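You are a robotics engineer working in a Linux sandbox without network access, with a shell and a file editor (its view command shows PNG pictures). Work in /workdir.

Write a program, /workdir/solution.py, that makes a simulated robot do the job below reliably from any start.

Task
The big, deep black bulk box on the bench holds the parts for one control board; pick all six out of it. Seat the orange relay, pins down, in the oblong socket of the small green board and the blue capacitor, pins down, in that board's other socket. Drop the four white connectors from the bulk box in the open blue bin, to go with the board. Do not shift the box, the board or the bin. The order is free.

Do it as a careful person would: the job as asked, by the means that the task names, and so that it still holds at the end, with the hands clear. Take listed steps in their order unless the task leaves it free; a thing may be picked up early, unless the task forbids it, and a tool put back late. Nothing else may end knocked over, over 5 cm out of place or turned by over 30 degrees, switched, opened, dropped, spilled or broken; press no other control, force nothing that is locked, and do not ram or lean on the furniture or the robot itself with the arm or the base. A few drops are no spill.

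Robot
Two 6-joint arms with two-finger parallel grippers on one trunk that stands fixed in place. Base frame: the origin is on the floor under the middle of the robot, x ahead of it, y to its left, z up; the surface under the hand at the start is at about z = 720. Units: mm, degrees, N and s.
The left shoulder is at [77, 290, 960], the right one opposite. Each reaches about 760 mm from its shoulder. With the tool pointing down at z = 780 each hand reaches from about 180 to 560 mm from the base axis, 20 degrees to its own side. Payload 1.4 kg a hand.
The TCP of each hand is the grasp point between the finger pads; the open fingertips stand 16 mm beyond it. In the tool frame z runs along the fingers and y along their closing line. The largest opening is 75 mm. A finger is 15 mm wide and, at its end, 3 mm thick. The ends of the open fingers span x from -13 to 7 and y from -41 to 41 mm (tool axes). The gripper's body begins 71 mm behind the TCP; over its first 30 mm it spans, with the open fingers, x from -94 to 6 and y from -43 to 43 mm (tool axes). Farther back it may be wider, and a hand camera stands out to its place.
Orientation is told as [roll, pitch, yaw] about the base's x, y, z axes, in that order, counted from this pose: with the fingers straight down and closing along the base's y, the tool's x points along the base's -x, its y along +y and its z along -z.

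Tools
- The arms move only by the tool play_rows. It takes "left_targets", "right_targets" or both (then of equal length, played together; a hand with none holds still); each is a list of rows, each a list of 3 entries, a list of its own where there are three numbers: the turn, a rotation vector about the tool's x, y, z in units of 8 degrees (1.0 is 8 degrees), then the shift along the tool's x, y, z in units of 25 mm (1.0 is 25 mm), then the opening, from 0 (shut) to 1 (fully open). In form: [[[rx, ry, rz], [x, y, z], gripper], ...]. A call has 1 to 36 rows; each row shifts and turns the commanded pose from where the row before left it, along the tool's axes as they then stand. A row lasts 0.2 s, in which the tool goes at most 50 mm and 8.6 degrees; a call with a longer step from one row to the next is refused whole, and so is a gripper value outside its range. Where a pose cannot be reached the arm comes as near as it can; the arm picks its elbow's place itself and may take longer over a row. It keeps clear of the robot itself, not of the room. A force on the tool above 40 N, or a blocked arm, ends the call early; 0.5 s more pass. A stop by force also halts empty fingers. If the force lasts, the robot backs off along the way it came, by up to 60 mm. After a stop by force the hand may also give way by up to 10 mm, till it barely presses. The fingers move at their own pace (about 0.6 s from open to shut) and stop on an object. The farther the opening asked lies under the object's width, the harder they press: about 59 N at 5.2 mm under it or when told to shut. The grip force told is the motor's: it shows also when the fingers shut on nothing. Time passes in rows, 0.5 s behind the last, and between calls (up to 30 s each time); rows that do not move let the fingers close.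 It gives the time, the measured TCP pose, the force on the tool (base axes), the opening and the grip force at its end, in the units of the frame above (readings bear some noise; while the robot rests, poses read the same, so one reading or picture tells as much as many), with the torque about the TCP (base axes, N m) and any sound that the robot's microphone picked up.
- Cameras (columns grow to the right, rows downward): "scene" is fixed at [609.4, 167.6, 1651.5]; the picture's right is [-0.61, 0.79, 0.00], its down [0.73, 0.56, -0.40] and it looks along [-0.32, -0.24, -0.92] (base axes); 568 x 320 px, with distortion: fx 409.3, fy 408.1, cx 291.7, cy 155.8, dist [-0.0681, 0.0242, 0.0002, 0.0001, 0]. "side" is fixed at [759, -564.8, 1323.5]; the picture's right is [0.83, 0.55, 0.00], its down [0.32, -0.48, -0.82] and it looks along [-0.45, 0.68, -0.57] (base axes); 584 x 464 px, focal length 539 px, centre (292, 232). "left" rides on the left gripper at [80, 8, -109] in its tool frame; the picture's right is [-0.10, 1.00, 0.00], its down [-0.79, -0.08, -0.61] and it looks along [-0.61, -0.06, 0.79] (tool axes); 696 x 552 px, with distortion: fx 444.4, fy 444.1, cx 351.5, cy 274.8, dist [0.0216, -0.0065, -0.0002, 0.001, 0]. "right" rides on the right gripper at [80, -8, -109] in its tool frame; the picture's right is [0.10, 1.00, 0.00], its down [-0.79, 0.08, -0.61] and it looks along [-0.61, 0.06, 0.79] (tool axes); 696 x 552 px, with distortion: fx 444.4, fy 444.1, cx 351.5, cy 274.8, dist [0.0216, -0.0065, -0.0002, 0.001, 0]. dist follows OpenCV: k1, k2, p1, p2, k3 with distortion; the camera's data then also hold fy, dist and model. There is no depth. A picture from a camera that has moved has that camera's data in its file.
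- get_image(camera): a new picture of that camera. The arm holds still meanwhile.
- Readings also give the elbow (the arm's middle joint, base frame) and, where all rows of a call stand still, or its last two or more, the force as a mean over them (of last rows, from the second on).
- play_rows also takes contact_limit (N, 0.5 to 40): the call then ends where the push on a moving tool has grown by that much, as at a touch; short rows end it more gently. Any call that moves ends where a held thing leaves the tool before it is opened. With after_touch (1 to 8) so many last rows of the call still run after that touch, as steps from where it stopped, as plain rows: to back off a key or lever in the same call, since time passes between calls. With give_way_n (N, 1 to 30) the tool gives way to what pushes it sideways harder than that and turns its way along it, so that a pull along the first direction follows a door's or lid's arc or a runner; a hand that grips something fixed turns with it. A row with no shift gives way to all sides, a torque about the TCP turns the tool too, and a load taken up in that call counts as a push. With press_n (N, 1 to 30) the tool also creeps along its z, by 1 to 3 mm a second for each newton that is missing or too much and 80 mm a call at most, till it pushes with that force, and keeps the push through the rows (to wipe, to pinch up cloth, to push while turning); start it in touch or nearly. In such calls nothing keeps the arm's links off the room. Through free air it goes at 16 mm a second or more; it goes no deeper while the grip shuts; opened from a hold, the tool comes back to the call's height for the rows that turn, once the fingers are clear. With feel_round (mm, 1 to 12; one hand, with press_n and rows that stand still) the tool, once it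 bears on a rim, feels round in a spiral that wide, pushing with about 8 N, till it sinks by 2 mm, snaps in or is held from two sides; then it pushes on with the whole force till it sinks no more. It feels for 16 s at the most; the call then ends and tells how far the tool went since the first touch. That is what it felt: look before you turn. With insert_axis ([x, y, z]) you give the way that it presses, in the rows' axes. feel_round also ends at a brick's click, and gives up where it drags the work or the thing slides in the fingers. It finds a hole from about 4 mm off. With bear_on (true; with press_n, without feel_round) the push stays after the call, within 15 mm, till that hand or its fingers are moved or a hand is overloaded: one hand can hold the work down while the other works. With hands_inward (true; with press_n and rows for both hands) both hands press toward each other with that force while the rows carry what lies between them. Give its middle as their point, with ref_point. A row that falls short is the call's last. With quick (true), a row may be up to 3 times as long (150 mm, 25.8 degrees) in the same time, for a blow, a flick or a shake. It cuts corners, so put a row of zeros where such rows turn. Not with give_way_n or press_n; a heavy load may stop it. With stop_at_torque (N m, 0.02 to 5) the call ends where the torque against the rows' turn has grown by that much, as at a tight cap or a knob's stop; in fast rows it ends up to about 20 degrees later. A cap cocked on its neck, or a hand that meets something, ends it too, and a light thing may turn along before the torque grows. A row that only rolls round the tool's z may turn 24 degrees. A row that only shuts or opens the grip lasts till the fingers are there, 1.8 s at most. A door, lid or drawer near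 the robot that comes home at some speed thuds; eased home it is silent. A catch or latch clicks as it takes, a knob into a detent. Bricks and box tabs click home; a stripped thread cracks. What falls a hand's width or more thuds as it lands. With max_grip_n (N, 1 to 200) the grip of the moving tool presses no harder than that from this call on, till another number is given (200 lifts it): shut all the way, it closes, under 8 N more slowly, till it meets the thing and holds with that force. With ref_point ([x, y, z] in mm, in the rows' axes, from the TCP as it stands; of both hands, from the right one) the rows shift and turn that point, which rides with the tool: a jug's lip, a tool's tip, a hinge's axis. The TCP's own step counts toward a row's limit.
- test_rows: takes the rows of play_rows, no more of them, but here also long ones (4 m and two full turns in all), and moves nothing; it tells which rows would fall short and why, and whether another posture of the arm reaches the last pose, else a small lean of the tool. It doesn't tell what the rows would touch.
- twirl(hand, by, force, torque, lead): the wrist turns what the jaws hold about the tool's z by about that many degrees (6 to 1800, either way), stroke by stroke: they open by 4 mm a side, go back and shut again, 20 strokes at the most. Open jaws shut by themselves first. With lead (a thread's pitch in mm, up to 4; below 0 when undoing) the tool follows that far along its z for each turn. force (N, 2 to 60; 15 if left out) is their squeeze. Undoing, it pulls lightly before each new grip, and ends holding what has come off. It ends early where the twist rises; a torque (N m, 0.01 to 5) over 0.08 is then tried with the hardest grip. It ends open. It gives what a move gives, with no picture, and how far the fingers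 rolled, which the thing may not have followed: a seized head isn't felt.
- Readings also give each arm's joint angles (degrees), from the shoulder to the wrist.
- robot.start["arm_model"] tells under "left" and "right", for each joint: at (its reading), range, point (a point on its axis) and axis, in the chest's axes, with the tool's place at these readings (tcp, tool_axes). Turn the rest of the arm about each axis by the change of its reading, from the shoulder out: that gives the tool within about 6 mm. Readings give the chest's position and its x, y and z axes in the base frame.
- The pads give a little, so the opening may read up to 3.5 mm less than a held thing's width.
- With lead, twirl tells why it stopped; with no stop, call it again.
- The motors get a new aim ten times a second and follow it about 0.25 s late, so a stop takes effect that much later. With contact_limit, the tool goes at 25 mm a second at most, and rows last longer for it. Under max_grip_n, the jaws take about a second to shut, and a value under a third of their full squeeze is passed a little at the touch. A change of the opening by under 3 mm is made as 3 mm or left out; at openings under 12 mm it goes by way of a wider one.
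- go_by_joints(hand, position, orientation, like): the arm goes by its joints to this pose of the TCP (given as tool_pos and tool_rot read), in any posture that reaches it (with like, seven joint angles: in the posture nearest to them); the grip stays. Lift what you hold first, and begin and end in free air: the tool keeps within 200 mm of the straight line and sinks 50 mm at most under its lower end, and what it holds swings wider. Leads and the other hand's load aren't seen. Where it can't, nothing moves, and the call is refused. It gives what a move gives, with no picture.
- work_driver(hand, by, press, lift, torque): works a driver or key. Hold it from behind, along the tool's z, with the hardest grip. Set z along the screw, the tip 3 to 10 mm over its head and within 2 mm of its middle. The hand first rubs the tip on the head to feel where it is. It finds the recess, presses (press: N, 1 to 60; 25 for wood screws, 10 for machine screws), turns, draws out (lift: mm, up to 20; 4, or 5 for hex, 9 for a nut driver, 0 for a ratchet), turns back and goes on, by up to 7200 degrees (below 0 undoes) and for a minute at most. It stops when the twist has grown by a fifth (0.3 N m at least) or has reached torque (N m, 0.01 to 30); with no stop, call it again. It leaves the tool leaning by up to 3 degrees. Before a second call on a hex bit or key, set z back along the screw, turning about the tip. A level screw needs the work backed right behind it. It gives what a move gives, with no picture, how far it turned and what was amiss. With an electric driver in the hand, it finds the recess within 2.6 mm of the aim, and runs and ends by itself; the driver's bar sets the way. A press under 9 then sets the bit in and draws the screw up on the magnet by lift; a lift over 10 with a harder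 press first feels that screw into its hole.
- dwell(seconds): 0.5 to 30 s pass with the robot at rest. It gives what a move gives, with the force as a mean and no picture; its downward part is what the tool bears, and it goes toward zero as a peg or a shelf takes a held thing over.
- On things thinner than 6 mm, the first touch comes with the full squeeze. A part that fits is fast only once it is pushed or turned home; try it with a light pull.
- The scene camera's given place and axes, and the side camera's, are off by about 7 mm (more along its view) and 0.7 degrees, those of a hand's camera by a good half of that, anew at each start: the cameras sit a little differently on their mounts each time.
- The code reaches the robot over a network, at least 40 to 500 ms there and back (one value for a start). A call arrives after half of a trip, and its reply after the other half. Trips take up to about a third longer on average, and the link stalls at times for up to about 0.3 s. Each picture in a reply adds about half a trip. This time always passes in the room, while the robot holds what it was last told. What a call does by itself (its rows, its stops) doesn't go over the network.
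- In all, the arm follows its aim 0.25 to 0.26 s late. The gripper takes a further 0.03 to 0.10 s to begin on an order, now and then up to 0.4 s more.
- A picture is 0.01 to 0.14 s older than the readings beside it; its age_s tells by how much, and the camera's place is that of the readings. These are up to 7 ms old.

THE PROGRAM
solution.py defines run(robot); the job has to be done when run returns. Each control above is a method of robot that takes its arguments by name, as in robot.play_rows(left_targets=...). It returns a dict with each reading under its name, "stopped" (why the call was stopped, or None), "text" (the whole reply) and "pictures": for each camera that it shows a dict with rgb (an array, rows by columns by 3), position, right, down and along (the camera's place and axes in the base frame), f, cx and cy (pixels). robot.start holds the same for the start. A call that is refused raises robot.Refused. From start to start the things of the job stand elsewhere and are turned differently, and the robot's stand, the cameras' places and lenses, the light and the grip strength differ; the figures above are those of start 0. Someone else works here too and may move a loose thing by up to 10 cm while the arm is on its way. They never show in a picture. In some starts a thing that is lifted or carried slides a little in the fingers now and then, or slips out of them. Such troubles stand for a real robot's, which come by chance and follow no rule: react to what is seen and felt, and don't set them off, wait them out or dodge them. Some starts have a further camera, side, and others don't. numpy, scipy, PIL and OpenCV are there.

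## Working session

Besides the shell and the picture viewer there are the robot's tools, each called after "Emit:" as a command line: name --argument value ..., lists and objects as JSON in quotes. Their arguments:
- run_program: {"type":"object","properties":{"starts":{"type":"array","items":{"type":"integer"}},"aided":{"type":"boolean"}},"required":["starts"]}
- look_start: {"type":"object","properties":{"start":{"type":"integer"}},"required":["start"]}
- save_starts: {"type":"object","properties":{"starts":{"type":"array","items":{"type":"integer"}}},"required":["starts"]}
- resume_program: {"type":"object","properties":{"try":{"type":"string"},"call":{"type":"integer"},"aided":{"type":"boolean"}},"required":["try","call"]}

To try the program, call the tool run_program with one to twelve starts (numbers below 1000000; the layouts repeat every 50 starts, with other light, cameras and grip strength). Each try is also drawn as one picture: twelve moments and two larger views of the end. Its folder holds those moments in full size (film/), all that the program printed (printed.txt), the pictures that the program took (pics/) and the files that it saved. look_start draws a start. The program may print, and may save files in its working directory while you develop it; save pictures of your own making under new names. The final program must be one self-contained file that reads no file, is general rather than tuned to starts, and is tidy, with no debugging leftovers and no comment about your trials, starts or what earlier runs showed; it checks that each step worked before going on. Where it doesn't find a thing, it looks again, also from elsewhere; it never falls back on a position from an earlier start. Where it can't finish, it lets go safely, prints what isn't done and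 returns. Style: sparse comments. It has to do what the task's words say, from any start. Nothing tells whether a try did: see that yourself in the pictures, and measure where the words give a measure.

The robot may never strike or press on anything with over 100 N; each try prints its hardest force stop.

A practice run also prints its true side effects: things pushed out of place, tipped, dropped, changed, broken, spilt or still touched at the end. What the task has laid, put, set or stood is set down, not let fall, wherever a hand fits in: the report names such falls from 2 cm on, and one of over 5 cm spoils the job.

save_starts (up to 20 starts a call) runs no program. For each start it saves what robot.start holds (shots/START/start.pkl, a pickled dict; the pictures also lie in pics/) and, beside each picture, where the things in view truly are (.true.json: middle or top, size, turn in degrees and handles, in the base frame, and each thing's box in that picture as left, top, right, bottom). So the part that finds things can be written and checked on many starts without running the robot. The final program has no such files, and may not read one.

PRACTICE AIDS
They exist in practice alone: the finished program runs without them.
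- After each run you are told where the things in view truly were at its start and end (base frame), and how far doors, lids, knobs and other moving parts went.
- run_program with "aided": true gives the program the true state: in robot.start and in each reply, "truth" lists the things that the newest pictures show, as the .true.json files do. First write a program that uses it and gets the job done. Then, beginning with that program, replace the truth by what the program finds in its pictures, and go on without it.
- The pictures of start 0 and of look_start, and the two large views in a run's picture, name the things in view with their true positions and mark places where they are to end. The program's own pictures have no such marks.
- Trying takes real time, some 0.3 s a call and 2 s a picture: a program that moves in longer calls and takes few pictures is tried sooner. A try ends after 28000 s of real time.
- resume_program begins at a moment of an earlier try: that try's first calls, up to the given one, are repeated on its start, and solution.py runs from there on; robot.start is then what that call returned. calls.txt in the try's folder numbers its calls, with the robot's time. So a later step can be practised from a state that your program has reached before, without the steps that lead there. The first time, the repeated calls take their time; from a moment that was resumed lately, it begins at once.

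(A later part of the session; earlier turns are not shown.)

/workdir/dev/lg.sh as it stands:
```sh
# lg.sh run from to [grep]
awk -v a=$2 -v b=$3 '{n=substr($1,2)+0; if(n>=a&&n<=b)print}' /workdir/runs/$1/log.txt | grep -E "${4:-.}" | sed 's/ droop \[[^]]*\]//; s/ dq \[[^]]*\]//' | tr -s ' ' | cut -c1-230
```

Emit:
run_program --starts '[2,17,18,6,7,8,10,11,12,14]'

```text
start 2: the program ran to its end; ended at 521 s after 315 calls; force stops 0; side effects: none; picture: runs/012_start2/film.png
truly, at the start (base frame, mm): orange relay middle [360.0, 55.0, 736.0], turned -90.0 degrees; green board relay socket top [439.0, -152.0, 728.0], turned 144.0 degrees; blue capacitor middle [420.0, 55.0, 738.0], turned -90.0 degrees; green board capacitor socket top [391.0, -117.0, 728.0], turned 144.0 degrees; white connector middle [420.0, 150.0, 732.0], turned -70.0 degrees; blue parts bin middle [595.0, -40.0, 745.0], turned -90.0 degrees; white connector middle [425.0, 110.0, 732.0], turned -20.0 degrees; white connector middle [365.0, 150.0, 732.0], turned -90.0 degrees; white connector middle [360.0, 110.0, 732.0], turned -45.0 degrees; black bulk box middle [380.0, 110.0, 762.0], turned 0.0 degrees; green control board middle [418.0, -122.0, 727.0], turned 144.0 degrees; parts scale tare button middle [554.0, 235.0, 739.0], slid to -0.0 (shut 0.0, open 2.0); board brush middle [560.0, 130.0, 736.0], turned 0.0 degrees; job card middle [400.0, 450.0, 720.0], turned -90.0 degrees; flux remover spray button middle [670.0, 135.0, 862.0], slid to -0.0 (shut 0.0, open 3.0); sponge middle [580.0, -210.0, 736.0]
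truly, at the end (base frame, mm): orange relay middle [439.0, -152.0, 740.0], turned 145.0 degrees; green board relay socket top [439.0, -152.0, 728.0], turned 144.0 degrees; blue capacitor middle [390.0, -117.0, 742.0], turned 52.0 degrees; green board capacitor socket top [390.0, -117.0, 728.0], turned 144.0 degrees; white connector middle [627.0, -48.0, 732.0], turned 98.0 degrees; blue parts bin middle [595.0, -40.0, 745.0], turned -90.0 degrees; white connector middle [594.0, -3.0, 731.0], turned 144.0 degrees; white connector middle [581.0, -96.0, 733.0], turned 160.0 degrees; white connector middle [584.0, -52.0, 732.0], turned 58.0 degrees; job card middle [400.0, 450.0, 720.0], turned -90.0 degrees; blue wiping cloth middle [482.0, -592.0, 801.0], its own corners [[359.0, -466.0, 801.0], [355.0, -705.0, 802.0], [596.0, -712.0, 801.0], [601.0, -473.0, 801.0]], 100% lying open; black bulk box middle [380.0, 110.0, 762.0], turned 0.0 degrees; parts scale tare button middle [554.0, 235.0, 739.0], slid to -0.0 (shut 0.0, open 2.0); green control board middle [418.0, -122.0, 727.0], turned 144.0 degrees; blue ink pad middle [400.0, 600.0, 726.0], turned -90.0 degrees; sponge middle [580.0, -210.0, 736.0]
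truly, parts that move: parts scale tare button slides from 0 (shut) to 2 (open) mm: -0 at the start, -0 to -0 on the way, -0 at the end; flux remover spray button slides from 0 (shut) to 3 (open) mm: -0 at the start, -0 to -0 on the way, -0 at the end; print button slides from 0 (shut) to 3 (open) mm: -0 at the start, -0 to -0 on the way, -0 at the end; label printer switch turns from 0 (shut) to 60 (open) degrees: 0 at the start, 0 to 0 on the way, 0 at the end
[12] right relay cost 0.5
[16] Setback: the relay is not where it was
[18] right relay cost 3.5
[24] Setback: the relay is hidden
[26] right relay cost 5.5
[32] Setback: the relay is hidden
[34] right relay cost 7.6
[40] Setback: the relay is hidden
[42] right relay cost 9.6
[49] Setback: the relay is hidden
[51] right relay cost 11.6
[57] Setback: the relay is hidden
[59] right relay cost 13.6
[65] Setback: the relay is hidden
[67] right capacitor cost 0.8
[107] right connector cost 4.9
[129] right connector cost 8.4
[152] right connector cost 7.3
[181] right connector no plan
[187] left connector cost 0.7
[213] right connector cost 6.3
[242] review 3 3 1
[242] right relay no plan
[245] left relay cost 5.6
[275] right relay cost 0.4
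[314] review 3 3 2
[315] left to do [0, 0, 0]
[315] real 816 cpu 40 sim 521 pics 128

start 17: the program ran to its end; ended at 555 s after 287 calls; force stops 0; side effects: none; picture: runs/012_start17/film.png
truly, at the start (base frame, mm): orange relay middle [410.0, 5.0, 736.0], turned -90.0 degrees; green board relay socket top [419.0, -245.0, 728.0], turned -13.0 degrees; blue capacitor middle [470.0, 5.0, 738.0], turned -90.0 degrees; green board capacitor socket top [477.0, -259.0, 728.0], turned -13.0 degrees; white connector middle [470.0, 100.0, 732.0], turned -70.0 degrees; blue parts bin middle [645.0, -90.0, 745.0], turned -90.0 degrees; white connector middle [475.0, 60.0, 732.0], turned -20.0 degrees; white connector middle [415.0, 100.0, 732.0], turned -90.0 degrees; white connector middle [410.0, 60.0, 732.0], turned -45.0 degrees; black bulk box middle [430.0, 60.0, 762.0], turned 0.0 degrees; green control board middle [450.0, -265.0, 727.0], turned -13.0 degrees; board brush middle [610.0, 80.0, 736.0], turned 0.0 degrees; parts scale tare button middle [604.0, 185.0, 739.0], slid to -0.0 (shut 0.0, open 2.0); job card middle [450.0, 400.0, 720.0], turned -90.0 degrees; sponge middle [630.0, -260.0, 736.0]; flux remover spray button middle [720.0, 85.0, 862.0], slid to -0.0 (shut 0.0, open 3.0)
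truly, at the end (base frame, mm): orange relay middle [417.0, -244.0, 740.0], turned 166.0 degrees; green board relay socket top [419.0, -244.0, 728.0], turned -14.0 degrees; blue capacitor middle [476.0, -259.0, 742.0], turned 108.0 degrees; green board capacitor socket top [477.0, -259.0, 728.0], turned -14.0 degrees; white connector middle [628.0, -136.0, 731.0], turned -103.0 degrees; blue parts bin middle [645.0, -90.0, 745.0], turned -90.0 degrees; white connector middle [668.0, -163.0, 731.0], turned -130.0 degrees; white connector middle [659.0, -119.0, 732.0], turned -108.0 degrees; white connector middle [629.0, -69.0, 732.0], turned 113.0 degrees; job card middle [450.0, 400.0, 720.0], turned -90.0 degrees; green control board middle [450.0, -264.0, 727.0], turned -14.0 degrees; blue ink pad middle [450.0, 550.0, 726.0], turned -90.0 degrees; sponge middle [630.0, -260.0, 736.0]; black bulk box middle [430.0, 60.0, 762.0], turned 0.0 degrees; blue wiping cloth middle [532.0, -642.0, 801.0], its own corners [[409.0, -516.0, 801.0], [405.0, -755.0, 802.0], [646.0, -762.0, 801.0], [651.0, -523.0, 801.0]], 100% lying open; parts scale tare button middle [604.0, 185.0, 739.0], slid to -0.0 (shut 0.0, open 2.0)
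truly, parts that move: parts scale tare button slides from 0 (shut) to 2 (open) mm: -0 at the start, -0 to -0 on the way, -0 at the end; flux remover spray button slides from 0 (shut) to 3 (open) mm: -0 at the start, -0 to -0 on the way, -0 at the end; print button slides from 0 (shut) to 3 (open) mm: -0 at the start, -0 to -0 on the way, -0 at the end; label printer switch turns from 0 (shut) to 60 (open) degrees: 0 at the start, 0 to 0 on the way, 0 at the end
[8] right relay cost 0.5
[96] right capacitor cost 1.0
[134] right connector cost 4.6
[140] Setback: the connector is not where it was
[142] right connector cost 5.4
[151] Setback: the connector is not where it was
[153] right connector cost 5.4
[175] right connector cost 4.3
[199] right connector cost 5.7
[208] Setback: the connector is not where it was
[210] right connector cost 8.5
[231] right connector cost 5.7
[241] Setback: the connector is not where it was
[245] right connector cost 7.5
[253] Setback: the connector is not where it was
[257] right connector cost 8.4
[286] review 2 2 2
[287] left to do [0, 0, 0]
[287] real 788 cpu 38 sim 555 pics 115

start 18: the program ran to its end; ended at 1103 s after 624 calls; force stops 0; side effects: none; picture: runs/012_start18/film.png
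truly, at the start (base frame, mm): orange relay middle [410.0, 105.0, 736.0], turned -90.0 degrees; green board relay socket top [419.0, -172.0, 728.0], turned -155.0 degrees; blue capacitor middle [470.0, 105.0, 738.0], turned -90.0 degrees; green board capacitor socket top [364.0, -198.0, 728.0], turned -155.0 degrees; white connector middle [470.0, 200.0, 732.0], turned -70.0 degrees; blue parts bin middle [645.0, 10.0, 745.0], turned -90.0 degrees; white connector middle [475.0, 160.0, 732.0], turned -20.0 degrees; white connector middle [415.0, 200.0, 732.0], turned -90.0 degrees; white connector middle [410.0, 160.0, 732.0], turned -45.0 degrees; black bulk box middle [430.0, 160.0, 762.0], turned 0.0 degrees; green control board middle [382.0, -176.0, 727.0], turned -155.0 degrees; parts scale tare button middle [604.0, 285.0, 739.0], slid to -0.0 (shut 0.0, open 2.0); board brush middle [610.0, 180.0, 736.0], turned 0.0 degrees; job card middle [450.0, 500.0, 720.0], turned -90.0 degrees; flux remover spray button middle [720.0, 185.0, 862.0], slid to -0.0 (shut 0.0, open 3.0); flux remover can middle [720.0, 185.0, 785.0], turned -90.0 degrees
truly, at the end (base frame, mm): orange relay middle [420.0, -173.0, 740.0], turned -155.0 degrees; green board relay socket top [418.0, -172.0, 728.0], turned -155.0 degrees; blue capacitor middle [363.0, -198.0, 742.0], turned 109.0 degrees; green board capacitor socket top [364.0, -198.0, 728.0], turned -155.0 degrees; white connector middle [381.0, 86.0, 731.0], turned -177.0 degrees; blue parts bin middle [645.0, 10.0, 745.0], turned -90.0 degrees; white connector middle [658.0, -14.0, 731.0], turned 141.0 degrees; white connector middle [590.0, 87.0, 732.0], turned 0.0 degrees; white connector middle [700.0, -22.0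, 731.0], turned 68.0 degrees; green control board middle [382.0, -176.0, 727.0], turned -155.0 degrees; black bulk box middle [430.0, 160.0, 762.0], turned 0.0 degrees; job card middle [450.0, 500.0, 720.0], turned -90.0 degrees; blue wiping cloth middle [532.0, -542.0, 801.0], its own corners [[410.0, -416.0, 801.0], [405.0, -655.0, 802.0], [647.0, -662.0, 801.0], [651.0, -423.0, 801.0]], 100% lying open; parts scale tare button middle [604.0, 285.0, 739.0], slid to -0.0 (shut 0.0, open 2.0); top cabinet drawer middle [524.0, -540.0, 670.0], slid to 0.0 (shut 0.0, open 420.0); board brush middle [610.0, 180.0, 736.0], turned 0.0 degrees
truly, parts that move: parts scale tare button slides from 0 (shut) to 2 (open) mm: -0 at the start, -0 to -0 on the way, -0 at the end; flux remover spray button slides from 0 (shut) to 3 (open) mm: -0 at the start, -0 to -0 on the way, -0 at the end; top cabinet drawer slides from 0 (shut) to 420 (open) mm: 0 at the start, 0 to 0 on the way, 0 at the end; print button slides from 0 (shut) to 3 (open) mm: -0 at the start, -0 to -0 on the way, -0 at the end; label printer switch turns from 0 (shut) to 60 (open) degrees: 0 at the start, 0 to 0 on the way, 0 at the end
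[8] right relay no plan
[13] left relay cost 9.7
[44] right relay cost 4.0
[48] Setback: the relay is not where it was
[50] right relay cost 5.2
[57] Setback: the relay is hidden
[59] right relay cost 7.7
[66] Setback: the relay is hidden
[68] right relay cost 9.7
[75] Setback: the relay is hidden
[77] right relay cost 10.2
[83] Setback: the relay is hidden
[85] right relay cost 7.7
[118] right capacitor no plan
[122] left capacitor no plan
[125] right capacitor cost 10.9
[132] Setback: the capacitor is hidden
[134] right capacitor cost 5.3
[176] right connector no plan
[179] left connector cost 3.3
[209] right connector no plan
[212] left connector cost 4.9
[220] Setback: the connector is not where it was
[225] right connector cost 13.6
[247] right connector no plan
[251] left connector cost 4.9
[276] right connector cost 10.0
[282] Setback: the connector is not where it was
[284] right connector cost 10.6
[305] right connector no plan
[309] left connector cost 5.1
[334] right connector cost 10.6
[341] Setback: the connector is hidden
[343] right connector cost 12.5
[349] Setback: the connector is hidden
[351] right connector cost 14.2
[364] REPLY stopped in row 8 (right hand): the held thing left the tool; the commanded pose is now the measured one []
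[364] Setback: stopped in row 8 (right hand): the held thing left the tool; the commanded pose is now the measured one
[366] right connector no plan
[369] left connector cost 6.8
[406] right connector cost 9.5
[427] right connector no plan
[431] left connector cost 7.2
[474] Setback: no connector is to be found
[495] Setback: no connector is to be found
[502] review 2 2 1
[512] right connector no plan
[515] left connector cost 4.9
[521] Setback: the connector is not where it was
[544] Setback: no connector is to be found
[565] Setback: no connector is to be found
[572] review 2 2 2
[590] Setback: no connector is to be found
[593] right connector cost 9.8
[599] Setback: the connector is hidden
[601] right connector cost 11.8
[607] Setback: the connector is hidden
[609] right connector cost 13.7
[615] Setback: the connector is hidden
[623] review 3 2 2
[624] left to do [0, 0, 1]
[624] real 1838 cpu 105 sim 1103 pics 272

start 6: the program ran to its end; ended at 222 s after 115 calls; force stops 0; side effects: board done relay is still touched; picture: runs/012_start6/film.png
truly, at the start (base frame, mm): orange relay middle [410.0, 55.0, 736.0], turned -90.0 degrees; green board relay socket top [475.0, -136.0, 728.0], turned 177.0 degrees; blue capacitor middle [470.0, 55.0, 738.0], turned -90.0 degrees; green board capacitor socket top [415.0, -133.0, 728.0], turned 177.0 degrees; white connector middle [470.0, 150.0, 732.0], turned -70.0 degrees; blue parts bin middle [645.0, -40.0, 745.0], turned -90.0 degrees; white connector middle [475.0, 110.0, 732.0], turned -20.0 degrees; white connector middle [415.0, 150.0, 732.0], turned -90.0 degrees; white connector middle [410.0, 110.0, 732.0], turned -45.0 degrees; green control board middle [441.0, -122.0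, 727.0], turned 177.0 degrees; black bulk box middle [430.0, 110.0, 762.0], turned 0.0 degrees; parts scale tare button middle [604.0, 235.0, 739.0], slid to -0.0 (shut 0.0, open 2.0); job card middle [450.0, 450.0, 720.0], turned -90.0 degrees; board brush middle [610.0, 130.0, 736.0], turned 0.0 degrees; sponge middle [630.0, -210.0, 736.0]; flux remover spray button middle [720.0, 135.0, 862.0], slid to -0.0 (shut 0.0, open 3.0)
truly, at the end (base frame, mm): orange relay middle [341.0, -349.0, 949.0], turned 173.0 degrees; green board relay socket top [475.0, -137.0, 728.0], turned 176.0 degrees; blue capacitor middle [470.0, 55.0, 738.0], turned -90.0 degrees; green board capacitor socket top [415.0, -133.0, 728.0], turned 176.0 degrees; white connector middle [470.0, 150.0, 732.0], turned -70.0 degrees; blue parts bin middle [645.0, -40.0, 745.0], turned -90.0 degrees; white connector middle [475.0, 110.0, 732.0], turned -20.0 degrees; white connector middle [415.0, 150.0, 732.0], turned -90.0 degrees; white connector middle [410.0, 110.0, 732.0], turned -45.0 degrees; job card middle [450.0, 450.0, 720.0], turned -90.0 degrees; black bulk box middle [430.0, 110.0, 762.0], turned 0.0 degrees; green control board middle [441.0, -122.0, 727.0], turned 176.0 degrees; blue wiping cloth middle [532.0, -592.0, 801.0], its own corners [[410.0, -466.0, 801.0], [405.0, -705.0, 802.0], [647.0, -712.0, 801.0], [651.0, -473.0, 801.0]], 100% lying open; blue ink pad middle [450.0, 600.0, 726.0], turned -90.0 degrees; parts scale tare button middle [604.0, 235.0, 739.0], slid to -0.0 (shut 0.0, open 2.0); sponge middle [630.0, -210.0, 736.0]
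truly, parts that move: parts scale tare button slides from 0 (shut) to 2 (open) mm: -0 at the start, -0 to -0 on the way, -0 at the end; flux remover spray button slides from 0 (shut) to 3 (open) mm: -0 at the start, -0 to -0 on the way, -0 at the end; print button slides from 0 (shut) to 3 (open) mm: -0 at the start, -0 to -0 on the way, -0 at the end
[8] right relay cost 0.6
[47] REPLY stopped in row 8 (right hand): the held thing left the tool; the commanded pose is now the measured one []
[47] Setback: stopped in row 8 (right hand): the held thing left the tool; the commanded pose is now the measured one
[70] Setback: no relay is to be found
[75] right relay cost 0.4
[87] SLID 0.5423727657555127 0.979128755719771 [  2.5   0.1   1.3   0.2 -12.5  -0.1]
[87] Setback: there is no way to the board
[91] Setback: there is no way to the board
[102] review 4 0 0
[108] review 4 0 0
[114] review 4 0 0
[115] left to do [1, 1, 4]
[115] real 354 cpu 17 sim 221 pics 53

start 7: the program ran to its end; ended at 339 s after 201 calls; force stops 0; side effects: none; picture: runs/012_start7/film.png
truly, at the start (base frame, mm): orange relay middle [310.0, 55.0, 736.0], turned -90.0 degrees; green board relay socket top [318.0, -149.0, 728.0], turned 151.0 degrees; blue capacitor middle [370.0, 55.0, 738.0], turned -90.0 degrees; green board capacitor socket top [265.0, -119.0, 728.0], turned 151.0 degrees; white connector middle [370.0, 150.0, 732.0], turned -70.0 degrees; blue parts bin middle [545.0, -40.0, 745.0], turned -90.0 degrees; white connector middle [375.0, 110.0, 732.0], turned -20.0 degrees; white connector middle [315.0, 150.0, 732.0], turned -90.0 degrees; white connector middle [310.0, 110.0, 732.0], turned -45.0 degrees; green control board middle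 [293.0, -121.0, 727.0], turned 151.0 degrees; black bulk box middle [330.0, 110.0, 762.0], turned 0.0 degrees; sponge middle [530.0, -210.0, 736.0]; board brush middle [510.0, 130.0, 736.0], turned 0.0 degrees; flux remover spray button middle [620.0, 135.0, 862.0], slid to -0.0 (shut 0.0, open 3.0); parts scale tare button middle [504.0, 235.0, 739.0], slid to -0.0 (shut 0.0, open 2.0); flux remover can middle [620.0, 135.0, 785.0], turned -90.0 degrees
truly, at the end (base frame, mm): orange relay middle [317.0, -150.0, 740.0], turned 150.0 degrees; green board relay socket top [317.0, -149.0, 728.0], turned 150.0 degrees; blue capacitor middle [264.0, -119.0, 742.0], turned 68.0 degrees; green board capacitor socket top [265.0, -119.0, 728.0], turned 150.0 degrees; white connector middle [516.0, -95.0, 731.0], turned -125.0 degrees; blue parts bin middle [545.0, -40.0, 745.0], turned -90.0 degrees; white connector middle [565.0, -36.0, 731.0], turned 38.0 degrees; white connector middle [568.0, -14.0, 731.0], turned -111.0 degrees; white connector middle [543.0, -28.0, 732.0], turned 78.0 degrees; job card middle [350.0, 450.0, 720.0], turned -90.0 degrees; parts scale tare button middle [504.0, 235.0, 739.0], slid to -0.0 (shut 0.0, open 2.0); blue wiping cloth middle [432.0, -592.0, 801.0], its own corners [[310.0, -466.0, 801.0], [305.0, -705.0, 802.0], [547.0, -712.0, 801.0], [551.0, -473.0, 801.0]], 100% lying open; sponge middle [530.0, -210.0, 736.0]; black bulk box middle [330.0, 110.0, 762.0], turned 0.0 degrees; green control board middle [293.0, -121.0, 727.0], turned 150.0 degrees; blue ink pad middle [350.0, 600.0, 726.0], turned -90.0 degrees
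truly, parts that move: flux remover spray button slides from 0 (shut) to 3 (open) mm: -0 at the start, -0 to -0 on the way, -0 at the end; parts scale tare button slides from 0 (shut) to 2 (open) mm: -0 at the start, -0 to -0 on the way, -0 at the end; top cabinet drawer slides from 0 (shut) to 420 (open) mm: 0 at the start, 0 to 0 on the way, 0 at the end; print button slides from 0 (shut) to 3 (open) mm: -0 at the start, -0 to -0 on the way, -0 at the end; label printer switch turns from 0 (shut) to 60 (open) degrees: 0 at the start, 0 to 0 on the way, 0 at the end
[10] right relay cost 0.4
[45] right capacitor cost 0.2
[81] right connector cost 3.7
[103] right connector cost 4.1
[126] right connector cost 4.8
[149] right connector cost 8.4
[156] Setback: the connector is not where it was
[160] right connector cost 4.3
[168] Setback: the connector is not where it was
[172] right connector cost 6.2
[200] review 2 2 2
[201] left to do [0, 0, 0]
[201] real 529 cpu 31 sim 339 pics 82

start 8: the program ran to its end; ended at 1541 s after 772 calls; force stops 0; side effects: none; picture: runs/012_start8/film.png
truly, at the start (base frame, mm): orange relay middle [360.0, 105.0, 736.0], turned -90.0 degrees; green board relay socket top [393.0, -209.0, 728.0], turned 96.0 degrees; blue capacitor middle [420.0, 105.0, 738.0], turned -90.0 degrees; green board capacitor socket top [386.0, -150.0, 728.0], turned 96.0 degrees; white connector middle [420.0, 200.0, 732.0], turned -70.0 degrees; blue parts bin middle [595.0, 10.0, 745.0], turned -90.0 degrees; white connector middle [425.0, 160.0, 732.0], turned -20.0 degrees; white connector middle [365.0, 200.0, 732.0], turned -90.0 degrees; white connector middle [360.0, 160.0, 732.0], turned -45.0 degrees; black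 bulk box middle [380.0, 160.0, 762.0], turned 0.0 degrees; green control board middle [401.0, -173.0, 727.0], turned 96.0 degrees; parts scale tare button middle [554.0, 285.0, 739.0], slid to -0.0 (shut 0.0, open 2.0); board brush middle [560.0, 180.0, 736.0], turned 0.0 degrees; flux remover spray button middle [670.0, 185.0, 862.0], slid to -0.0 (shut 0.0, open 3.0); flux remover can middle [670.0, 185.0, 785.0], turned -90.0 degrees; sponge middle [580.0, -160.0, 736.0]
truly, at the end (base frame, mm): orange relay middle [390.0, -210.0, 737.0], turned -84.0 degrees; green board relay socket top [392.0, -210.0, 725.0], turned 96.0 degrees; blue capacitor middle [420.0, 105.0, 738.0], turned -90.0 degrees; green board capacitor socket top [385.0, -150.0, 728.0], turned 96.0 degrees; white connector middle [618.0, -16.0, 732.0], turned 8.0 degrees; blue parts bin middle [595.0, 10.0, 745.0], turned -90.0 degrees; white connector middle [599.0, -54.0, 733.0], turned 88.0 degrees; white connector middle [589.0, -10.0, 732.0], turned -91.0 degrees; white connector middle [595.0, 40.0, 731.0], turned -34.0 degrees; blue wiping cloth middle [482.0, -542.0, 801.0], its own corners [[359.0, -416.0, 801.0], [355.0, -655.0, 802.0], [596.0, -662.0, 801.0], [601.0, -423.0, 801.0]], 100% lying open; black bulk box middle [380.0, 160.0, 762.0], turned 0.0 degrees; job card middle [400.0, 500.0, 720.0], turned -90.0 degrees; green control board middle [400.0, -174.0, 727.0], turned 96.0 degrees; parts scale tare button middle [554.0, 285.0, 739.0], slid to -0.0 (shut 0.0, open 2.0); board brush middle [560.0, 180.0, 736.0], turned 0.0 degrees; top cabinet drawer middle [474.0, -540.0, 670.0], slid to 0.0 (shut 0.0, open 420.0)
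truly, parts that move: parts scale tare button slides from 0 (shut) to 2 (open) mm: -0 at the start, -0 to -0 on the way, -0 at the end; flux remover spray button slides from 0 (shut) to 3 (open) mm: -0 at the start, -0 to -0 on the way, -0 at the end; top cabinet drawer slides from 0 (shut) to 420 (open) mm: 0 at the start, 0 to 0 on the way, 0 at the end; label printer switch turns from 0 (shut) to 60 (open) degrees: 0 at the start, 0 to 0 on the way, 0 at the end; print button slides from 0 (shut) to 3 (open) mm: -0 at the start, -0 to -0 on the way, -0 at the end
[30] right relay cost 1.2
[42] SLID 0.7748445181065514 0.9639240140234278 [-0.7 -0.1 -2.8 -0.2 -0.7  0.1]
[53] Setback: the board is not where it was
[70] Setback: the board is not where it was
[84] right relay cost 0.7
[138] Setback: no relay is to be found
[171] Setback: the board is not to be found
[204] Setback: the board is not to be found
[207] right connector no plan
[212] left connector cost 2.5
[237] right connector cost 7.7
[258] right connector no plan
[262] left connector cost 2.5
[287] right connector cost 9.0
[309] right connector no plan
[313] left connector cost 4.4
[321] Setback: the connector is not where it was
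[326] right connector no plan
[329] left connector cost 4.3
[354] right connector cost 4.2
[375] right connector no plan
[379] left connector cost 4.5
[388] Setback: the connector is not where it was
[393] right connector no plan
[396] left connector cost 6.4
[422] right connector cost 8.1
[509] Setback: no relay is to be found
[528] Setback: no relay is to be found
[561] Setback: the board is not to be found
[594] Setback: the board is not to be found
[649] Setback: no relay is to be found
[668] Setback: no relay is to be found
[701] Setback: the board is not to be found
[734] Setback: the board is not to be found
[772] left to do [1, 1, 0]
[772] real 2329 cpu 250 sim 1541 pics 361

start 10: the program ran to its end; ended at 424 s after 235 calls; force stops 0; side effects: none; picture: runs/012_start10/film.png
truly, at the start (base frame, mm): orange relay middle [360.0, 55.0, 736.0], turned -90.0 degrees; green board relay socket top [415.0, -122.0, 728.0], turned -168.0 degrees; blue capacitor middle [420.0, 55.0, 738.0], turned -90.0 degrees; green board capacitor socket top [356.0, -134.0, 728.0], turned -168.0 degrees; white connector middle [420.0, 150.0, 732.0], turned -70.0 degrees; blue parts bin middle [595.0, -40.0, 745.0], turned -90.0 degrees; white connector middle [425.0, 110.0, 732.0], turned -20.0 degrees; white connector middle [365.0, 150.0, 732.0], turned -90.0 degrees; white connector middle [360.0, 110.0, 732.0], turned -45.0 degrees; green control board middle [378.0, -117.0, 727.0], turned -168.0 degrees; black bulk box middle [380.0, 110.0, 762.0], turned 0.0 degrees; sponge middle [580.0, -210.0, 736.0]; board brush middle [560.0, 130.0, 736.0], turned 0.0 degrees; parts scale tare button middle [554.0, 235.0, 739.0], slid to -0.0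 (shut 0.0, open 2.0)
truly, at the end (base frame, mm): orange relay middle [413.0, -121.0, 740.0], turned -168.0 degrees; green board relay socket top [414.0, -122.0, 728.0], turned -168.0 degrees; blue capacitor middle [355.0, -134.0, 742.0], turned 44.0 degrees; green board capacitor socket top [355.0, -134.0, 728.0], turned -168.0 degrees; white connector middle [548.0, -103.0, 733.0], turned 164.0 degrees; blue parts bin middle [595.0, -40.0, 745.0], turned -90.0 degrees; white connector middle [614.0, -96.0, 731.0], turned -156.0 degrees; white connector middle [594.0, -11.0, 732.0], turned -70.0 degrees; white connector middle [614.0, -58.0, 731.0], turned 128.0 degrees; job card middle [400.0, 450.0, 720.0], turned -90.0 degrees; blue wiping cloth middle [482.0, -592.0, 801.0], its own corners [[359.0, -466.0, 801.0], [355.0, -705.0, 802.0], [596.0, -712.0, 801.0], [601.0, -473.0, 801.0]], 100% lying open; black bulk box middle [380.0, 110.0, 762.0], turned 0.0 degrees; parts scale tare button middle [554.0, 235.0, 739.0], slid to -0.0 (shut 0.0, open 2.0); green control board middle [377.0, -117.0, 727.0], turned -168.0 degrees; blue ink pad middle [400.0, 600.0, 726.0], turned -90.0 degrees; sponge middle [580.0, -210.0, 736.0]
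truly, parts that move: parts scale tare button slides from 0 (shut) to 2 (open) mm: -0 at the start, -0 to -0 on the way, -0 at the end; top cabinet drawer slides from 0 (shut) to 420 (open) mm: 0 at the start, 0 to 0 on the way, 0 at the end; flux remover spray button slides from 0 (shut) to 3 (open) mm: -0 at the start, -0 to -0 on the way, -0 at the end; print button slides from 0 (shut) to 3 (open) mm: -0 at the start, -0 to -0 on the way, -0 at the end; label printer switch turns from 0 (shut) to 60 (open) degrees: 0 at the start, 0 to 0 on the way, 0 at the end
[8] right relay cost 0.5
[35] SLID 0.7338883487664939 0.9538933716031219 [-1.5  0.6  2.6  1.3 -1.7  1.0]
[38] right capacitor cost 0.6
[74] right connector cost 4.7
[95] right connector cost 4.7
[105] Setback: the connector is not where it was
[107] right connector cost 5.9
[129] right connector cost 8.7
[139] Setback: the connector is not where it was
[141] right connector cost 7.5
[143] Setback: the connector is not where it was
[144] right connector cost 6.6
[152] Setback: the connector is not where it was
[154] right connector cost 7.1
[176] right connector no plan
[180] left connector cost 1.1
[205] right connector cost 4.2
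[234] review 1 1 2
[235] left to do [0, 0, 0]
[235] real 626 cpu 36 sim 424 pics 98

start 11: the program ran to its end; ended at 521 s after 268 calls; force stops 0; side effects: none; picture: runs/012_start11/film.png
truly, at the start (base frame, mm): orange relay middle [310.0, 105.0, 736.0], turned -90.0 degrees; green board relay socket top [287.0, -162.0, 728.0], turned 85.0 degrees; blue capacitor middle [370.0, 105.0, 738.0], turned -90.0 degrees; green board capacitor socket top [292.0, -102.0, 728.0], turned 85.0 degrees; white connector middle [370.0, 200.0, 732.0], turned -70.0 degrees; blue parts bin middle [545.0, 10.0, 745.0], turned -90.0 degrees; white connector middle [375.0, 160.0, 732.0], turned -20.0 degrees; white connector middle [315.0, 200.0, 732.0], turned -90.0 degrees; white connector middle [310.0, 160.0, 732.0], turned -45.0 degrees; green control board middle [302.0, -128.0, 727.0], turned 85.0 degrees; black bulk box middle [330.0, 160.0, 762.0], turned 0.0 degrees; parts scale tare button middle [504.0, 285.0, 739.0], slid to -0.0 (shut 0.0, open 2.0); board brush middle [510.0, 180.0, 736.0], turned 0.0 degrees; sponge middle [530.0, -160.0, 736.0]; flux remover spray button middle [620.0, 185.0, 862.0], slid to -0.0 (shut 0.0, open 3.0); job card middle [350.0, 500.0, 720.0], turned -90.0 degrees
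truly, at the end (base frame, mm): orange relay middle [287.0, -163.0, 740.0], turned -95.0 degrees; green board relay socket top [287.0, -163.0, 728.0], turned 85.0 degrees; blue capacitor middle [292.0, -102.0, 742.0], turned 74.0 degrees; green board capacitor socket top [292.0, -103.0, 728.0], turned 85.0 degrees; white connector middle [505.0, -63.0, 732.0], turned 105.0 degrees; blue parts bin middle [545.0, 10.0, 745.0], turned -90.0 degrees; white connector middle [534.0, -28.0, 731.0], turned -95.0 degrees; white connector middle [555.0, -7.0, 732.0], turned -73.0 degrees; white connector middle [543.0, 40.0, 732.0], turned 82.0 degrees; blue wiping cloth middle [432.0, -542.0, 801.0], its own corners [[309.0, -416.0, 801.0], [305.0, -655.0, 802.0], [546.0, -662.0, 801.0], [551.0, -423.0, 801.0]], 100% lying open; parts scale tare button middle [504.0, 285.0, 739.0], slid to -0.0 (shut 0.0, open 2.0); black bulk box middle [330.0, 160.0, 762.0], turned 0.0 degrees; green control board middle [302.0, -129.0, 727.0], turned 85.0 degrees; board brush middle [510.0, 180.0, 736.0], turned 0.0 degrees; flux remover spray button middle [620.0, 185.0, 862.0], slid to -0.0 (shut 0.0, open 3.0); parts scale middle [590.0, 340.0, 729.0], turned -90.0 degrees
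truly, parts that move: parts scale tare button slides from 0 (shut) to 2 (open) mm: -0 at the start, -0 to -0 on the way, -0 at the end; flux remover spray button slides from 0 (shut) to 3 (open) mm: -0 at the start, -0 to -0 on the way, -0 at the end; print button slides from 0 (shut) to 3 (open) mm: -0 at the start, -0 to -0 on the way, -0 at the end; label printer switch turns from 0 (shut) to 60 (open) degrees: 0 at the start, 0 to 0 on the way, 0 at the end; top cabinet drawer slides from 0 (shut) to 420 (open) mm: 0 at the start, 0 to 0 on the way, 0 at the end
[12] right relay cost 0.5
[29] SLID 0.8370829511889972 0.9595016532625499 [-0.5 -0.1 -2.4 -0.0  1.4 -0.3]
[47] SLID 0.7667337497260824 0.9111875901160045 [-3.4  0.4  4.6  0.5 -1.8  0.1]
[49] SLID 0.5507795600935769 0.97435894052858 [ 3.3 -0.3 -4.7 -0.3  1.9 -0.2]
[69] right capacitor cost 0.4
[111] right connector cost 4.1
[132] right connector cost 4.7
[155] right connector cost 8.1
[178] right connector no plan
[184] left connector cost 1.8
[209] right connector no plan
[212] left connector cost 2.7
[238] right connector cost 4.1
[267] review 4 4 2
[268] left to do [0, 0, 0]
[268] real 720 cpu 31 sim 520 pics 104

start 12: the program ran to its end; ended at 439 s after 257 calls; force stops 0; side effects: none; picture: runs/012_start12/film.png
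truly, at the start (base frame, mm): orange relay middle [360.0, 55.0, 736.0], turned -90.0 degrees; green board relay socket top [322.0, -170.0, 728.0], turned 39.0 degrees; blue capacitor middle [420.0, 55.0, 738.0], turned -90.0 degrees; green board capacitor socket top [369.0, -132.0, 728.0], turned 39.0 degrees; white connector middle [420.0, 150.0, 732.0], turned -70.0 degrees; blue parts bin middle [595.0, -40.0, 745.0], turned -90.0 degrees; white connector middle [425.0, 110.0, 732.0], turned -20.0 degrees; white connector middle [365.0, 150.0, 732.0], turned -90.0 degrees; white connector middle [360.0, 110.0, 732.0], turned -45.0 degrees; black bulk box middle [380.0, 110.0, 762.0], turned 0.0 degrees; green control board middle [357.0, -157.0, 727.0], turned 39.0 degrees; board brush middle [560.0, 130.0, 736.0], turned 0.0 degrees; parts scale tare button middle [554.0, 235.0, 739.0], slid to -0.0 (shut 0.0, open 2.0); sponge middle [580.0, -210.0, 736.0]; flux remover spray button middle [670.0, 135.0, 862.0], slid to -0.0 (shut 0.0, open 3.0); flux remover can middle [670.0, 135.0, 785.0], turned -90.0 degrees
truly, at the end (base frame, mm): orange relay middle [321.0, -170.0, 740.0], turned -141.0 degrees; green board relay socket top [322.0, -170.0, 728.0], turned 39.0 degrees; blue capacitor middle [367.0, -132.0, 742.0], turned 88.0 degrees; green board capacitor socket top [369.0, -132.0, 728.0], turned 39.0 degrees; white connector middle [561.0, -105.0, 732.0], turned 80.0 degrees; blue parts bin middle [595.0, -40.0, 745.0], turned -90.0 degrees; white connector middle [614.0, -106.0, 731.0], turned -123.0 degrees; white connector middle [579.0, -28.0, 732.0], turned -108.0 degrees; white connector middle [600.0, -33.0, 733.0], turned 43.0 degrees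; job card middle [400.0, 450.0, 720.0], turned -90.0 degrees; green control board middle [357.0, -157.0, 727.0], turned 39.0 degrees; blue wiping cloth middle [482.0, -592.0, 801.0], its own corners [[359.0, -466.0, 801.0], [355.0, -705.0, 802.0], [596.0, -712.0, 801.0], [601.0, -473.0, 801.0]], 100% lying open; black bulk box middle [380.0, 110.0, 762.0], turned 0.0 degrees; parts scale tare button middle [554.0, 235.0, 739.0], slid to -0.0 (shut 0.0, open 2.0); blue ink pad middle [400.0, 600.0, 726.0], turned -90.0 degrees; sponge middle [580.0, -210.0, 736.0]
truly, parts that move: parts scale tare button slides from 0 (shut) to 2 (open) mm: -0 at the start, -0 to -0 on the way, -0 at the end; flux remover spray button slides from 0 (shut) to 3 (open) mm: -0 at the start, -0 to -0 on the way, -0 at the end; print button slides from 0 (shut) to 3 (open) mm: -0 at the start, -0 to -0 on the way, -0 at the end; label printer switch turns from 0 (shut) to 60 (open) degrees: 0 at the start, 0 to 0 on the way, 0 at the end
[12] right relay cost 0.4
[45] right capacitor cost 0.3
[89] right connector cost 3.9
[111] right connector cost 4.6
[121] Setback: the connector is not where it was
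[123] right connector cost 5.0
[145] right connector cost 7.0
[155] Setback: the connector is not where it was
[157] right connector cost 8.9
[170] Setback: the connector is not where it was
[174] right connector cost 4.7
[196] right connector no plan
[202] left connector cost 1.9
[228] right connector cost 5.8
[256] review 2 2 2
[257] left to do [0, 0, 0]
[257] real 650 cpu 37 sim 439 pics 103

start 14: the program ran to its end; ended at 888 s after 522 calls; force stops 0; side effects: none; picture: runs/012_start14/film.png
truly, at the start (base frame, mm): orange relay middle [410.0, 55.0, 736.0], turned -90.0 degrees; green board relay socket top [411.0, -263.0, 728.0], turned 105.0 degrees; blue capacitor middle [470.0, 55.0, 738.0], turned -90.0 degrees; green board capacitor socket top [396.0, -205.0, 728.0], turned 105.0 degrees; white connector middle [470.0, 150.0, 732.0], turned -70.0 degrees; blue parts bin middle [645.0, -40.0, 745.0], turned -90.0 degrees; white connector middle [475.0, 110.0, 732.0], turned -20.0 degrees; white connector middle [415.0, 150.0, 732.0], turned -90.0 degrees; white connector middle [410.0, 110.0, 732.0], turned -45.0 degrees; black bulk box middle [430.0, 110.0, 762.0], turned 0.0 degrees; green control board middle [414.0, -226.0, 727.0], turned 105.0 degrees; board brush middle [610.0, 130.0, 736.0], turned 0.0 degrees; parts scale tare button middle [604.0, 235.0, 739.0], slid to -0.0 (shut 0.0, open 2.0); sponge middle [630.0, -210.0, 736.0]; flux remover spray button middle [720.0, 135.0, 862.0], slid to -0.0 (shut 0.0, open 3.0); job card middle [450.0, 450.0, 720.0], turned -90.0 degrees
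truly, at the end (base frame, mm): orange relay middle [411.0, -262.0, 737.0], turned -76.0 degrees; green board relay socket top [413.0, -261.0, 725.0], turned 104.0 degrees; blue capacitor middle [398.0, -204.0, 742.0], turned 152.0 degrees; green board capacitor socket top [399.0, -203.0, 728.0], turned 104.0 degrees; white connector middle [664.0, -20.0, 732.0], turned 2.0 degrees; blue parts bin middle [645.0, -40.0, 745.0], turned -90.0 degrees; white connector middle [629.0, -110.0, 731.0], turned -59.0 degrees; white connector middle [655.0, -58.0, 732.0], turned 46.0 degrees; white connector middle [672.0, -71.0, 733.0], turned 42.0 degrees; green control board middle [417.0, -225.0, 727.0], turned 104.0 degrees; job card middle [450.0, 450.0, 720.0], turned -90.0 degrees; black bulk box middle [430.0, 110.0, 762.0], turned 0.0 degrees; blue wiping cloth middle [532.0, -592.0, 801.0], its own corners [[409.0, -466.0, 801.0], [405.0, -705.0, 802.0], [646.0, -712.0, 801.0], [651.0, -473.0, 801.0]], 100% lying open; blue ink pad middle [450.0, 600.0, 726.0], turned -90.0 degrees; parts scale tare button middle [604.0, 235.0, 739.0], slid to -0.0 (shut 0.0, open 2.0); sponge middle [630.0, -210.0, 736.0]
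truly, parts that move: parts scale tare button slides from 0 (shut) to 2 (open) mm: -0 at the start, -0 to -0 on the way, -0 at the end; flux remover spray button slides from 0 (shut) to 3 (open) mm: -0 at the start, -0 to -0 on the way, -0 at the end; top cabinet drawer slides from 0 (shut) to 420 (open) mm: 0 at the start, 0 to 0 on the way, 0 at the end; print button slides from 0 (shut) to 3 (open) mm: -0 at the start, -0 to -0 on the way, -0 at the end; label printer switch turns from 0 (shut) to 60 (open) degrees: 0 at the start, 0 to 0 on the way, 0 at the end
[12] right relay cost 0.7
[90] Setback: no relay is to be found
[109] Setback: no relay is to be found
[114] right capacitor cost 1.7
[125] SLID 0.5115306116858601 0.7355721387137327 [-2.2 -0.1 -4.3 -0.4 -0.2  0.2]
[139] Setback: the board is not where it was
[163] Setback: the board is not where it was
[187] right capacitor cost 0.3
[220] Setback: the board is not where it was
[251] right connector cost 9.0
[272] right connector no plan
[276] left connector cost 2.5
[302] right connector cost 5.0
[324] right connector no plan
[328] left connector cost 2.9
[353] right connector cost 7.0
[374] right connector no plan
[378] left connector cost 3.0
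[404] right connector cost 7.4
[433] review 3 3 1
[451] Setback: no relay is to be found
[470] Setback: no relay is to be found
[477] review 3 3 1
[495] Setback: no relay is to be found
[514] Setback: no relay is to be found
[521] review 3 3 1
[522] left to do [1, 0, 0]
[522] real 1357 cpu 79 sim 888 pics 225
```

```bash
cd /workdir/dev; bash lg.sh 012_start8 40 60; echo; bash lg.sh 012_start14 28 72 'misfit|move' | cut -c1-120 | tail -32; cat ../runs/012_start8/calls.txt | sed -n 48,54p | cut -c1-300
```

```text
[40 82s] move r 3 err [ 0.1 -0.5 -1.1] F [-3.1, -3.3, 2.5]
[41 84s] move r 6 err [ 1.1 0.5 0.5] F [4.9, 6.4, -2.4]
[42 84s] SLID 0.7748445181065514 0.9639240140234278 [-0.7 -0.1 -2.8 -0.2 -0.7 0.1]
[42 84s] look#19 r [ 374.7 104.8 763.4] cap:90/82/2 con:99/100/0 con:100/54/1 con:84/100/0 con:80/100/0 hold 96/62 w27.9 [ 0.9 -0.1 15.3] d[-1.1 -0.0 -2.7 -0.2 -0.7 0.1]
[43 87s] move r 10 err [ 0.7 -0.1 -0.9] F [2.2, -0.3, -2.2]
[44 92s] move r 17 err [-2.0 0.1 -0.6] F [5.0, 1.6, 0.2]
[45 92s] look#20 r [ 401.4 -212.6 854.6] boa:94/89/6 hold 95/62 w27.9 [ 0.9 -0.1 15.4] d[-0.1 -0.1 0.1 -0.1 -0.4 0.0]
[46 95s] move r 11 err [-3.7 -1.3 -2.2] F [-1.8, 0.0, 1.7]
[47 95s] misfit [-1.0 3.7 32.0 1.4 -0.2 0.3]
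[47 95s] look#21 r [ 403.2 -214.2 782.5] boa:78/87/3 hold 98/61 w27.9 [ 0.7 -0.1 15.9] d[-0.2 0.0 0.5 0.1 0.3 -0.0]
[48 97s] move r 5 err [ 0.4 0.5 -0.8] F [-0.4, -0.5, 1.1]
[49 97s] misfit [-1.0 -0.5 17.1 0.3 -0.1 0.0]
[49 97s] look#22 r [ 407.1 -213.3 767.7] boa:76/87/9 hold 98/61 w27.9 [ 0.7 -0.1 15.9] d[-0.0 0.0 -0.0 -0.0 0.0 0.0]
[50 100s] move r 7 err [ 0.6 -0.0 0.6] F [1.0, 0.0, 1.2]
[51 100s] misfit [-0.1 0.0 9.2 -0.5 0.1 0.2]
[51 100s] look#23 r [ 406.6 -212.4 759.2] boa:74/87/1 hold 98/61 w27.9 [ 0.9 -0.1 15.4] d[ 0.2 0.0 -0.5 -0.0 -0.3 0.0]
[52 102s] move r 6 err [ 6.0 1.6 3.4] F [-3.4, -1.7, 2.1]
[53 102s] Setback: the board is not where it was
[53 102s] look#24 r [ 412.6 -210.2 755.0] boa:33/87/40 boa*:74/89/38 hold 99/62 w27.9 [ 1.0 -0.1 15.3] d[ 0.0 -0.0 -0.1 -0.0 -0.0 -0.0]
[54 105s] move r 10 err [-0.3 0.1 0.7] F [0.6, -0.9, -2.7]
[55 105s] look#25 r [ 406.1 -211.0 855.4] hold 93/62 w27.9 [ 0.9 -0.1 15.4] d[-0.0 0.0 0.1 -0.0 0.0 0.0]
[56 108s] move r 8 err [-0.1 0.3 -0.0] F [0.4, 0.3, -1.3]
[57 108s] look#26 r [ 357.3 -190.0 942.9] cap:85/70/0 con:99/100/1 con:97/100/1 con:99/44/3 box:35/44/0 hold 89/62 w27.9 [ 0.9 -0.0 15.3] d[ 0.7 0.0 -0.3 0.2 3.5 -0.2] boa*:96/96/0
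[58 112s] move r 9 err [-1.3 -1.6 -3.2] F [-0.5, 0.4, 1.1]
[59 112s] look#27 r [ 402.5 -212.8 852.3] boa:93/84/8 hold 95/61 w27.9 [ 1.0 -0.2 15.3] d[-0.6 -0.2 0.2 -0.3 -3.5 0.1]
[60 115s] move r 11 err [-0.0 -0.6 -1.3] F [-1.1, 0.0, 1.4]

[39 70s] move r 7 err [ 3.1 1.2 3.2] F [0.1, -0.8, -1.8]
[40 70s] misfit [ 0.5 -2.9 37.3 2.3 -0.2 -0.1]
[41 72s] move r 5 err [-0.6 -0.5 0.6] F [1.9, 1.3, 0.9]
[42 72s] misfit [ 1.4 0.1 18.8 -2.5 -0.2 0.1]
[43 74s] move r 7 err [-2.5 -0.4 -1.4] F [-0.6, -1.6, 0.9]
[44 76s] move r 7 err [ 0.1 -0.1 -1.3] F [-0.1, -1.0, 1.6]
[45 76s] misfit [-1.7 0.7 6.7 2.3 0.3 0.1]
[46 79s] move r 7 err [-1.2 -0.3 -1.0] F [-0.4, -1.4, 1.2]
[47 81s] move r 7 err [-1.5 0.2 -1.5] F [-1.8, -1.0, 2.1]
[48 83s] move r 7 err [ 1.0 -0.3 -0.1] F [-3.0, -1.3, 2.0]
[49 85s] move r 7 err [-0.5 -0.9 -0.3] F [-2.2, -0.1, 0.3]
[50 87s] move r 7 err [ 0.5 0.5 0.4] F [1.5, -0.5, 2.1]
[51 87s] misfit [ 0.6 -1.1 8.2 -2.6 -0.3 -0.1]
[52 90s] move r 7 err [-0.6 0.9 0.3] F [-1.0, -0.5, 1.0]
[53 92s] move r 7 err [ 0.1 0.8 0.4] F [-0.6, -0.3, 1.4]
[54 92s] misfit [ 1.3 0.3 8.3 2.2 -0.0 0.1]
[55 94s] move r 7 err [ 0.2 -0.2 -0.2] F [-0.1, -1.1, -0.8]
[56 94s] misfit [-0.2 -0.3 7.7 -2.2 -0.1 -0.1]
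[57 96s] move r 6 err [ 2.1 -0.3 2.4] F [-4.8, -1.1, 0.9]
[58 96s] misfit [-1.4 -1.6 5.1 1.9 1.9 0.1]
[59 99s] move r 7 err [-3.2 -0.5 0.9] F [6.7, 0.8, -1.6]
[60 99s] misfit [ 1.6 3.6 34.1 -1.0 -1.6 0.1]
[61 101s] move r 4 err [ 7.7 1.4 1.3] F [-4.0, -0.5, 1.6]
[62 101s] misfit [-2.0 -8.6 20.0 -1.3 -0.1 -0.2]
[63 103s] move r 7 err [ 0.1 0.6 -1.4] F [-0.2, -1.5, 1.9]
[64 103s] misfit [ 0.4 -0.0 7.0 -0.4 0.3 0.3]
[65 105s] move r 6 err [-0.6 0.1 -1.7] F [-2.3, -1.4, 1.1]
[66 105s] misfit [ 1.3 -0.3 -1.0 -0.9 -0.1 0.0]
[67 107s] move r 3 err [-0.6 0.2 -1.7] F [-1.8, 0.3, 1.9]
[68 109s] move r 7 err [ 2.1 0.4 1.8] F [-0.5, -0.2, -1.4]
[70 112s] move r 8 err [-0.3 0.6 1.7] F [-0.8, -0.6, -2.3]
[71 114s] move r 7 err [ 0.7 0.1 -1.3] F [-0.4, 0.0, -2.9]
48 97.1 s play_rows
49 97.3 s get_image
50 99.7 s play_rows
51 99.8 s get_image
52 102.0 s play_rows
53 102.3 s get_image
54 105.3 s play_rows
```

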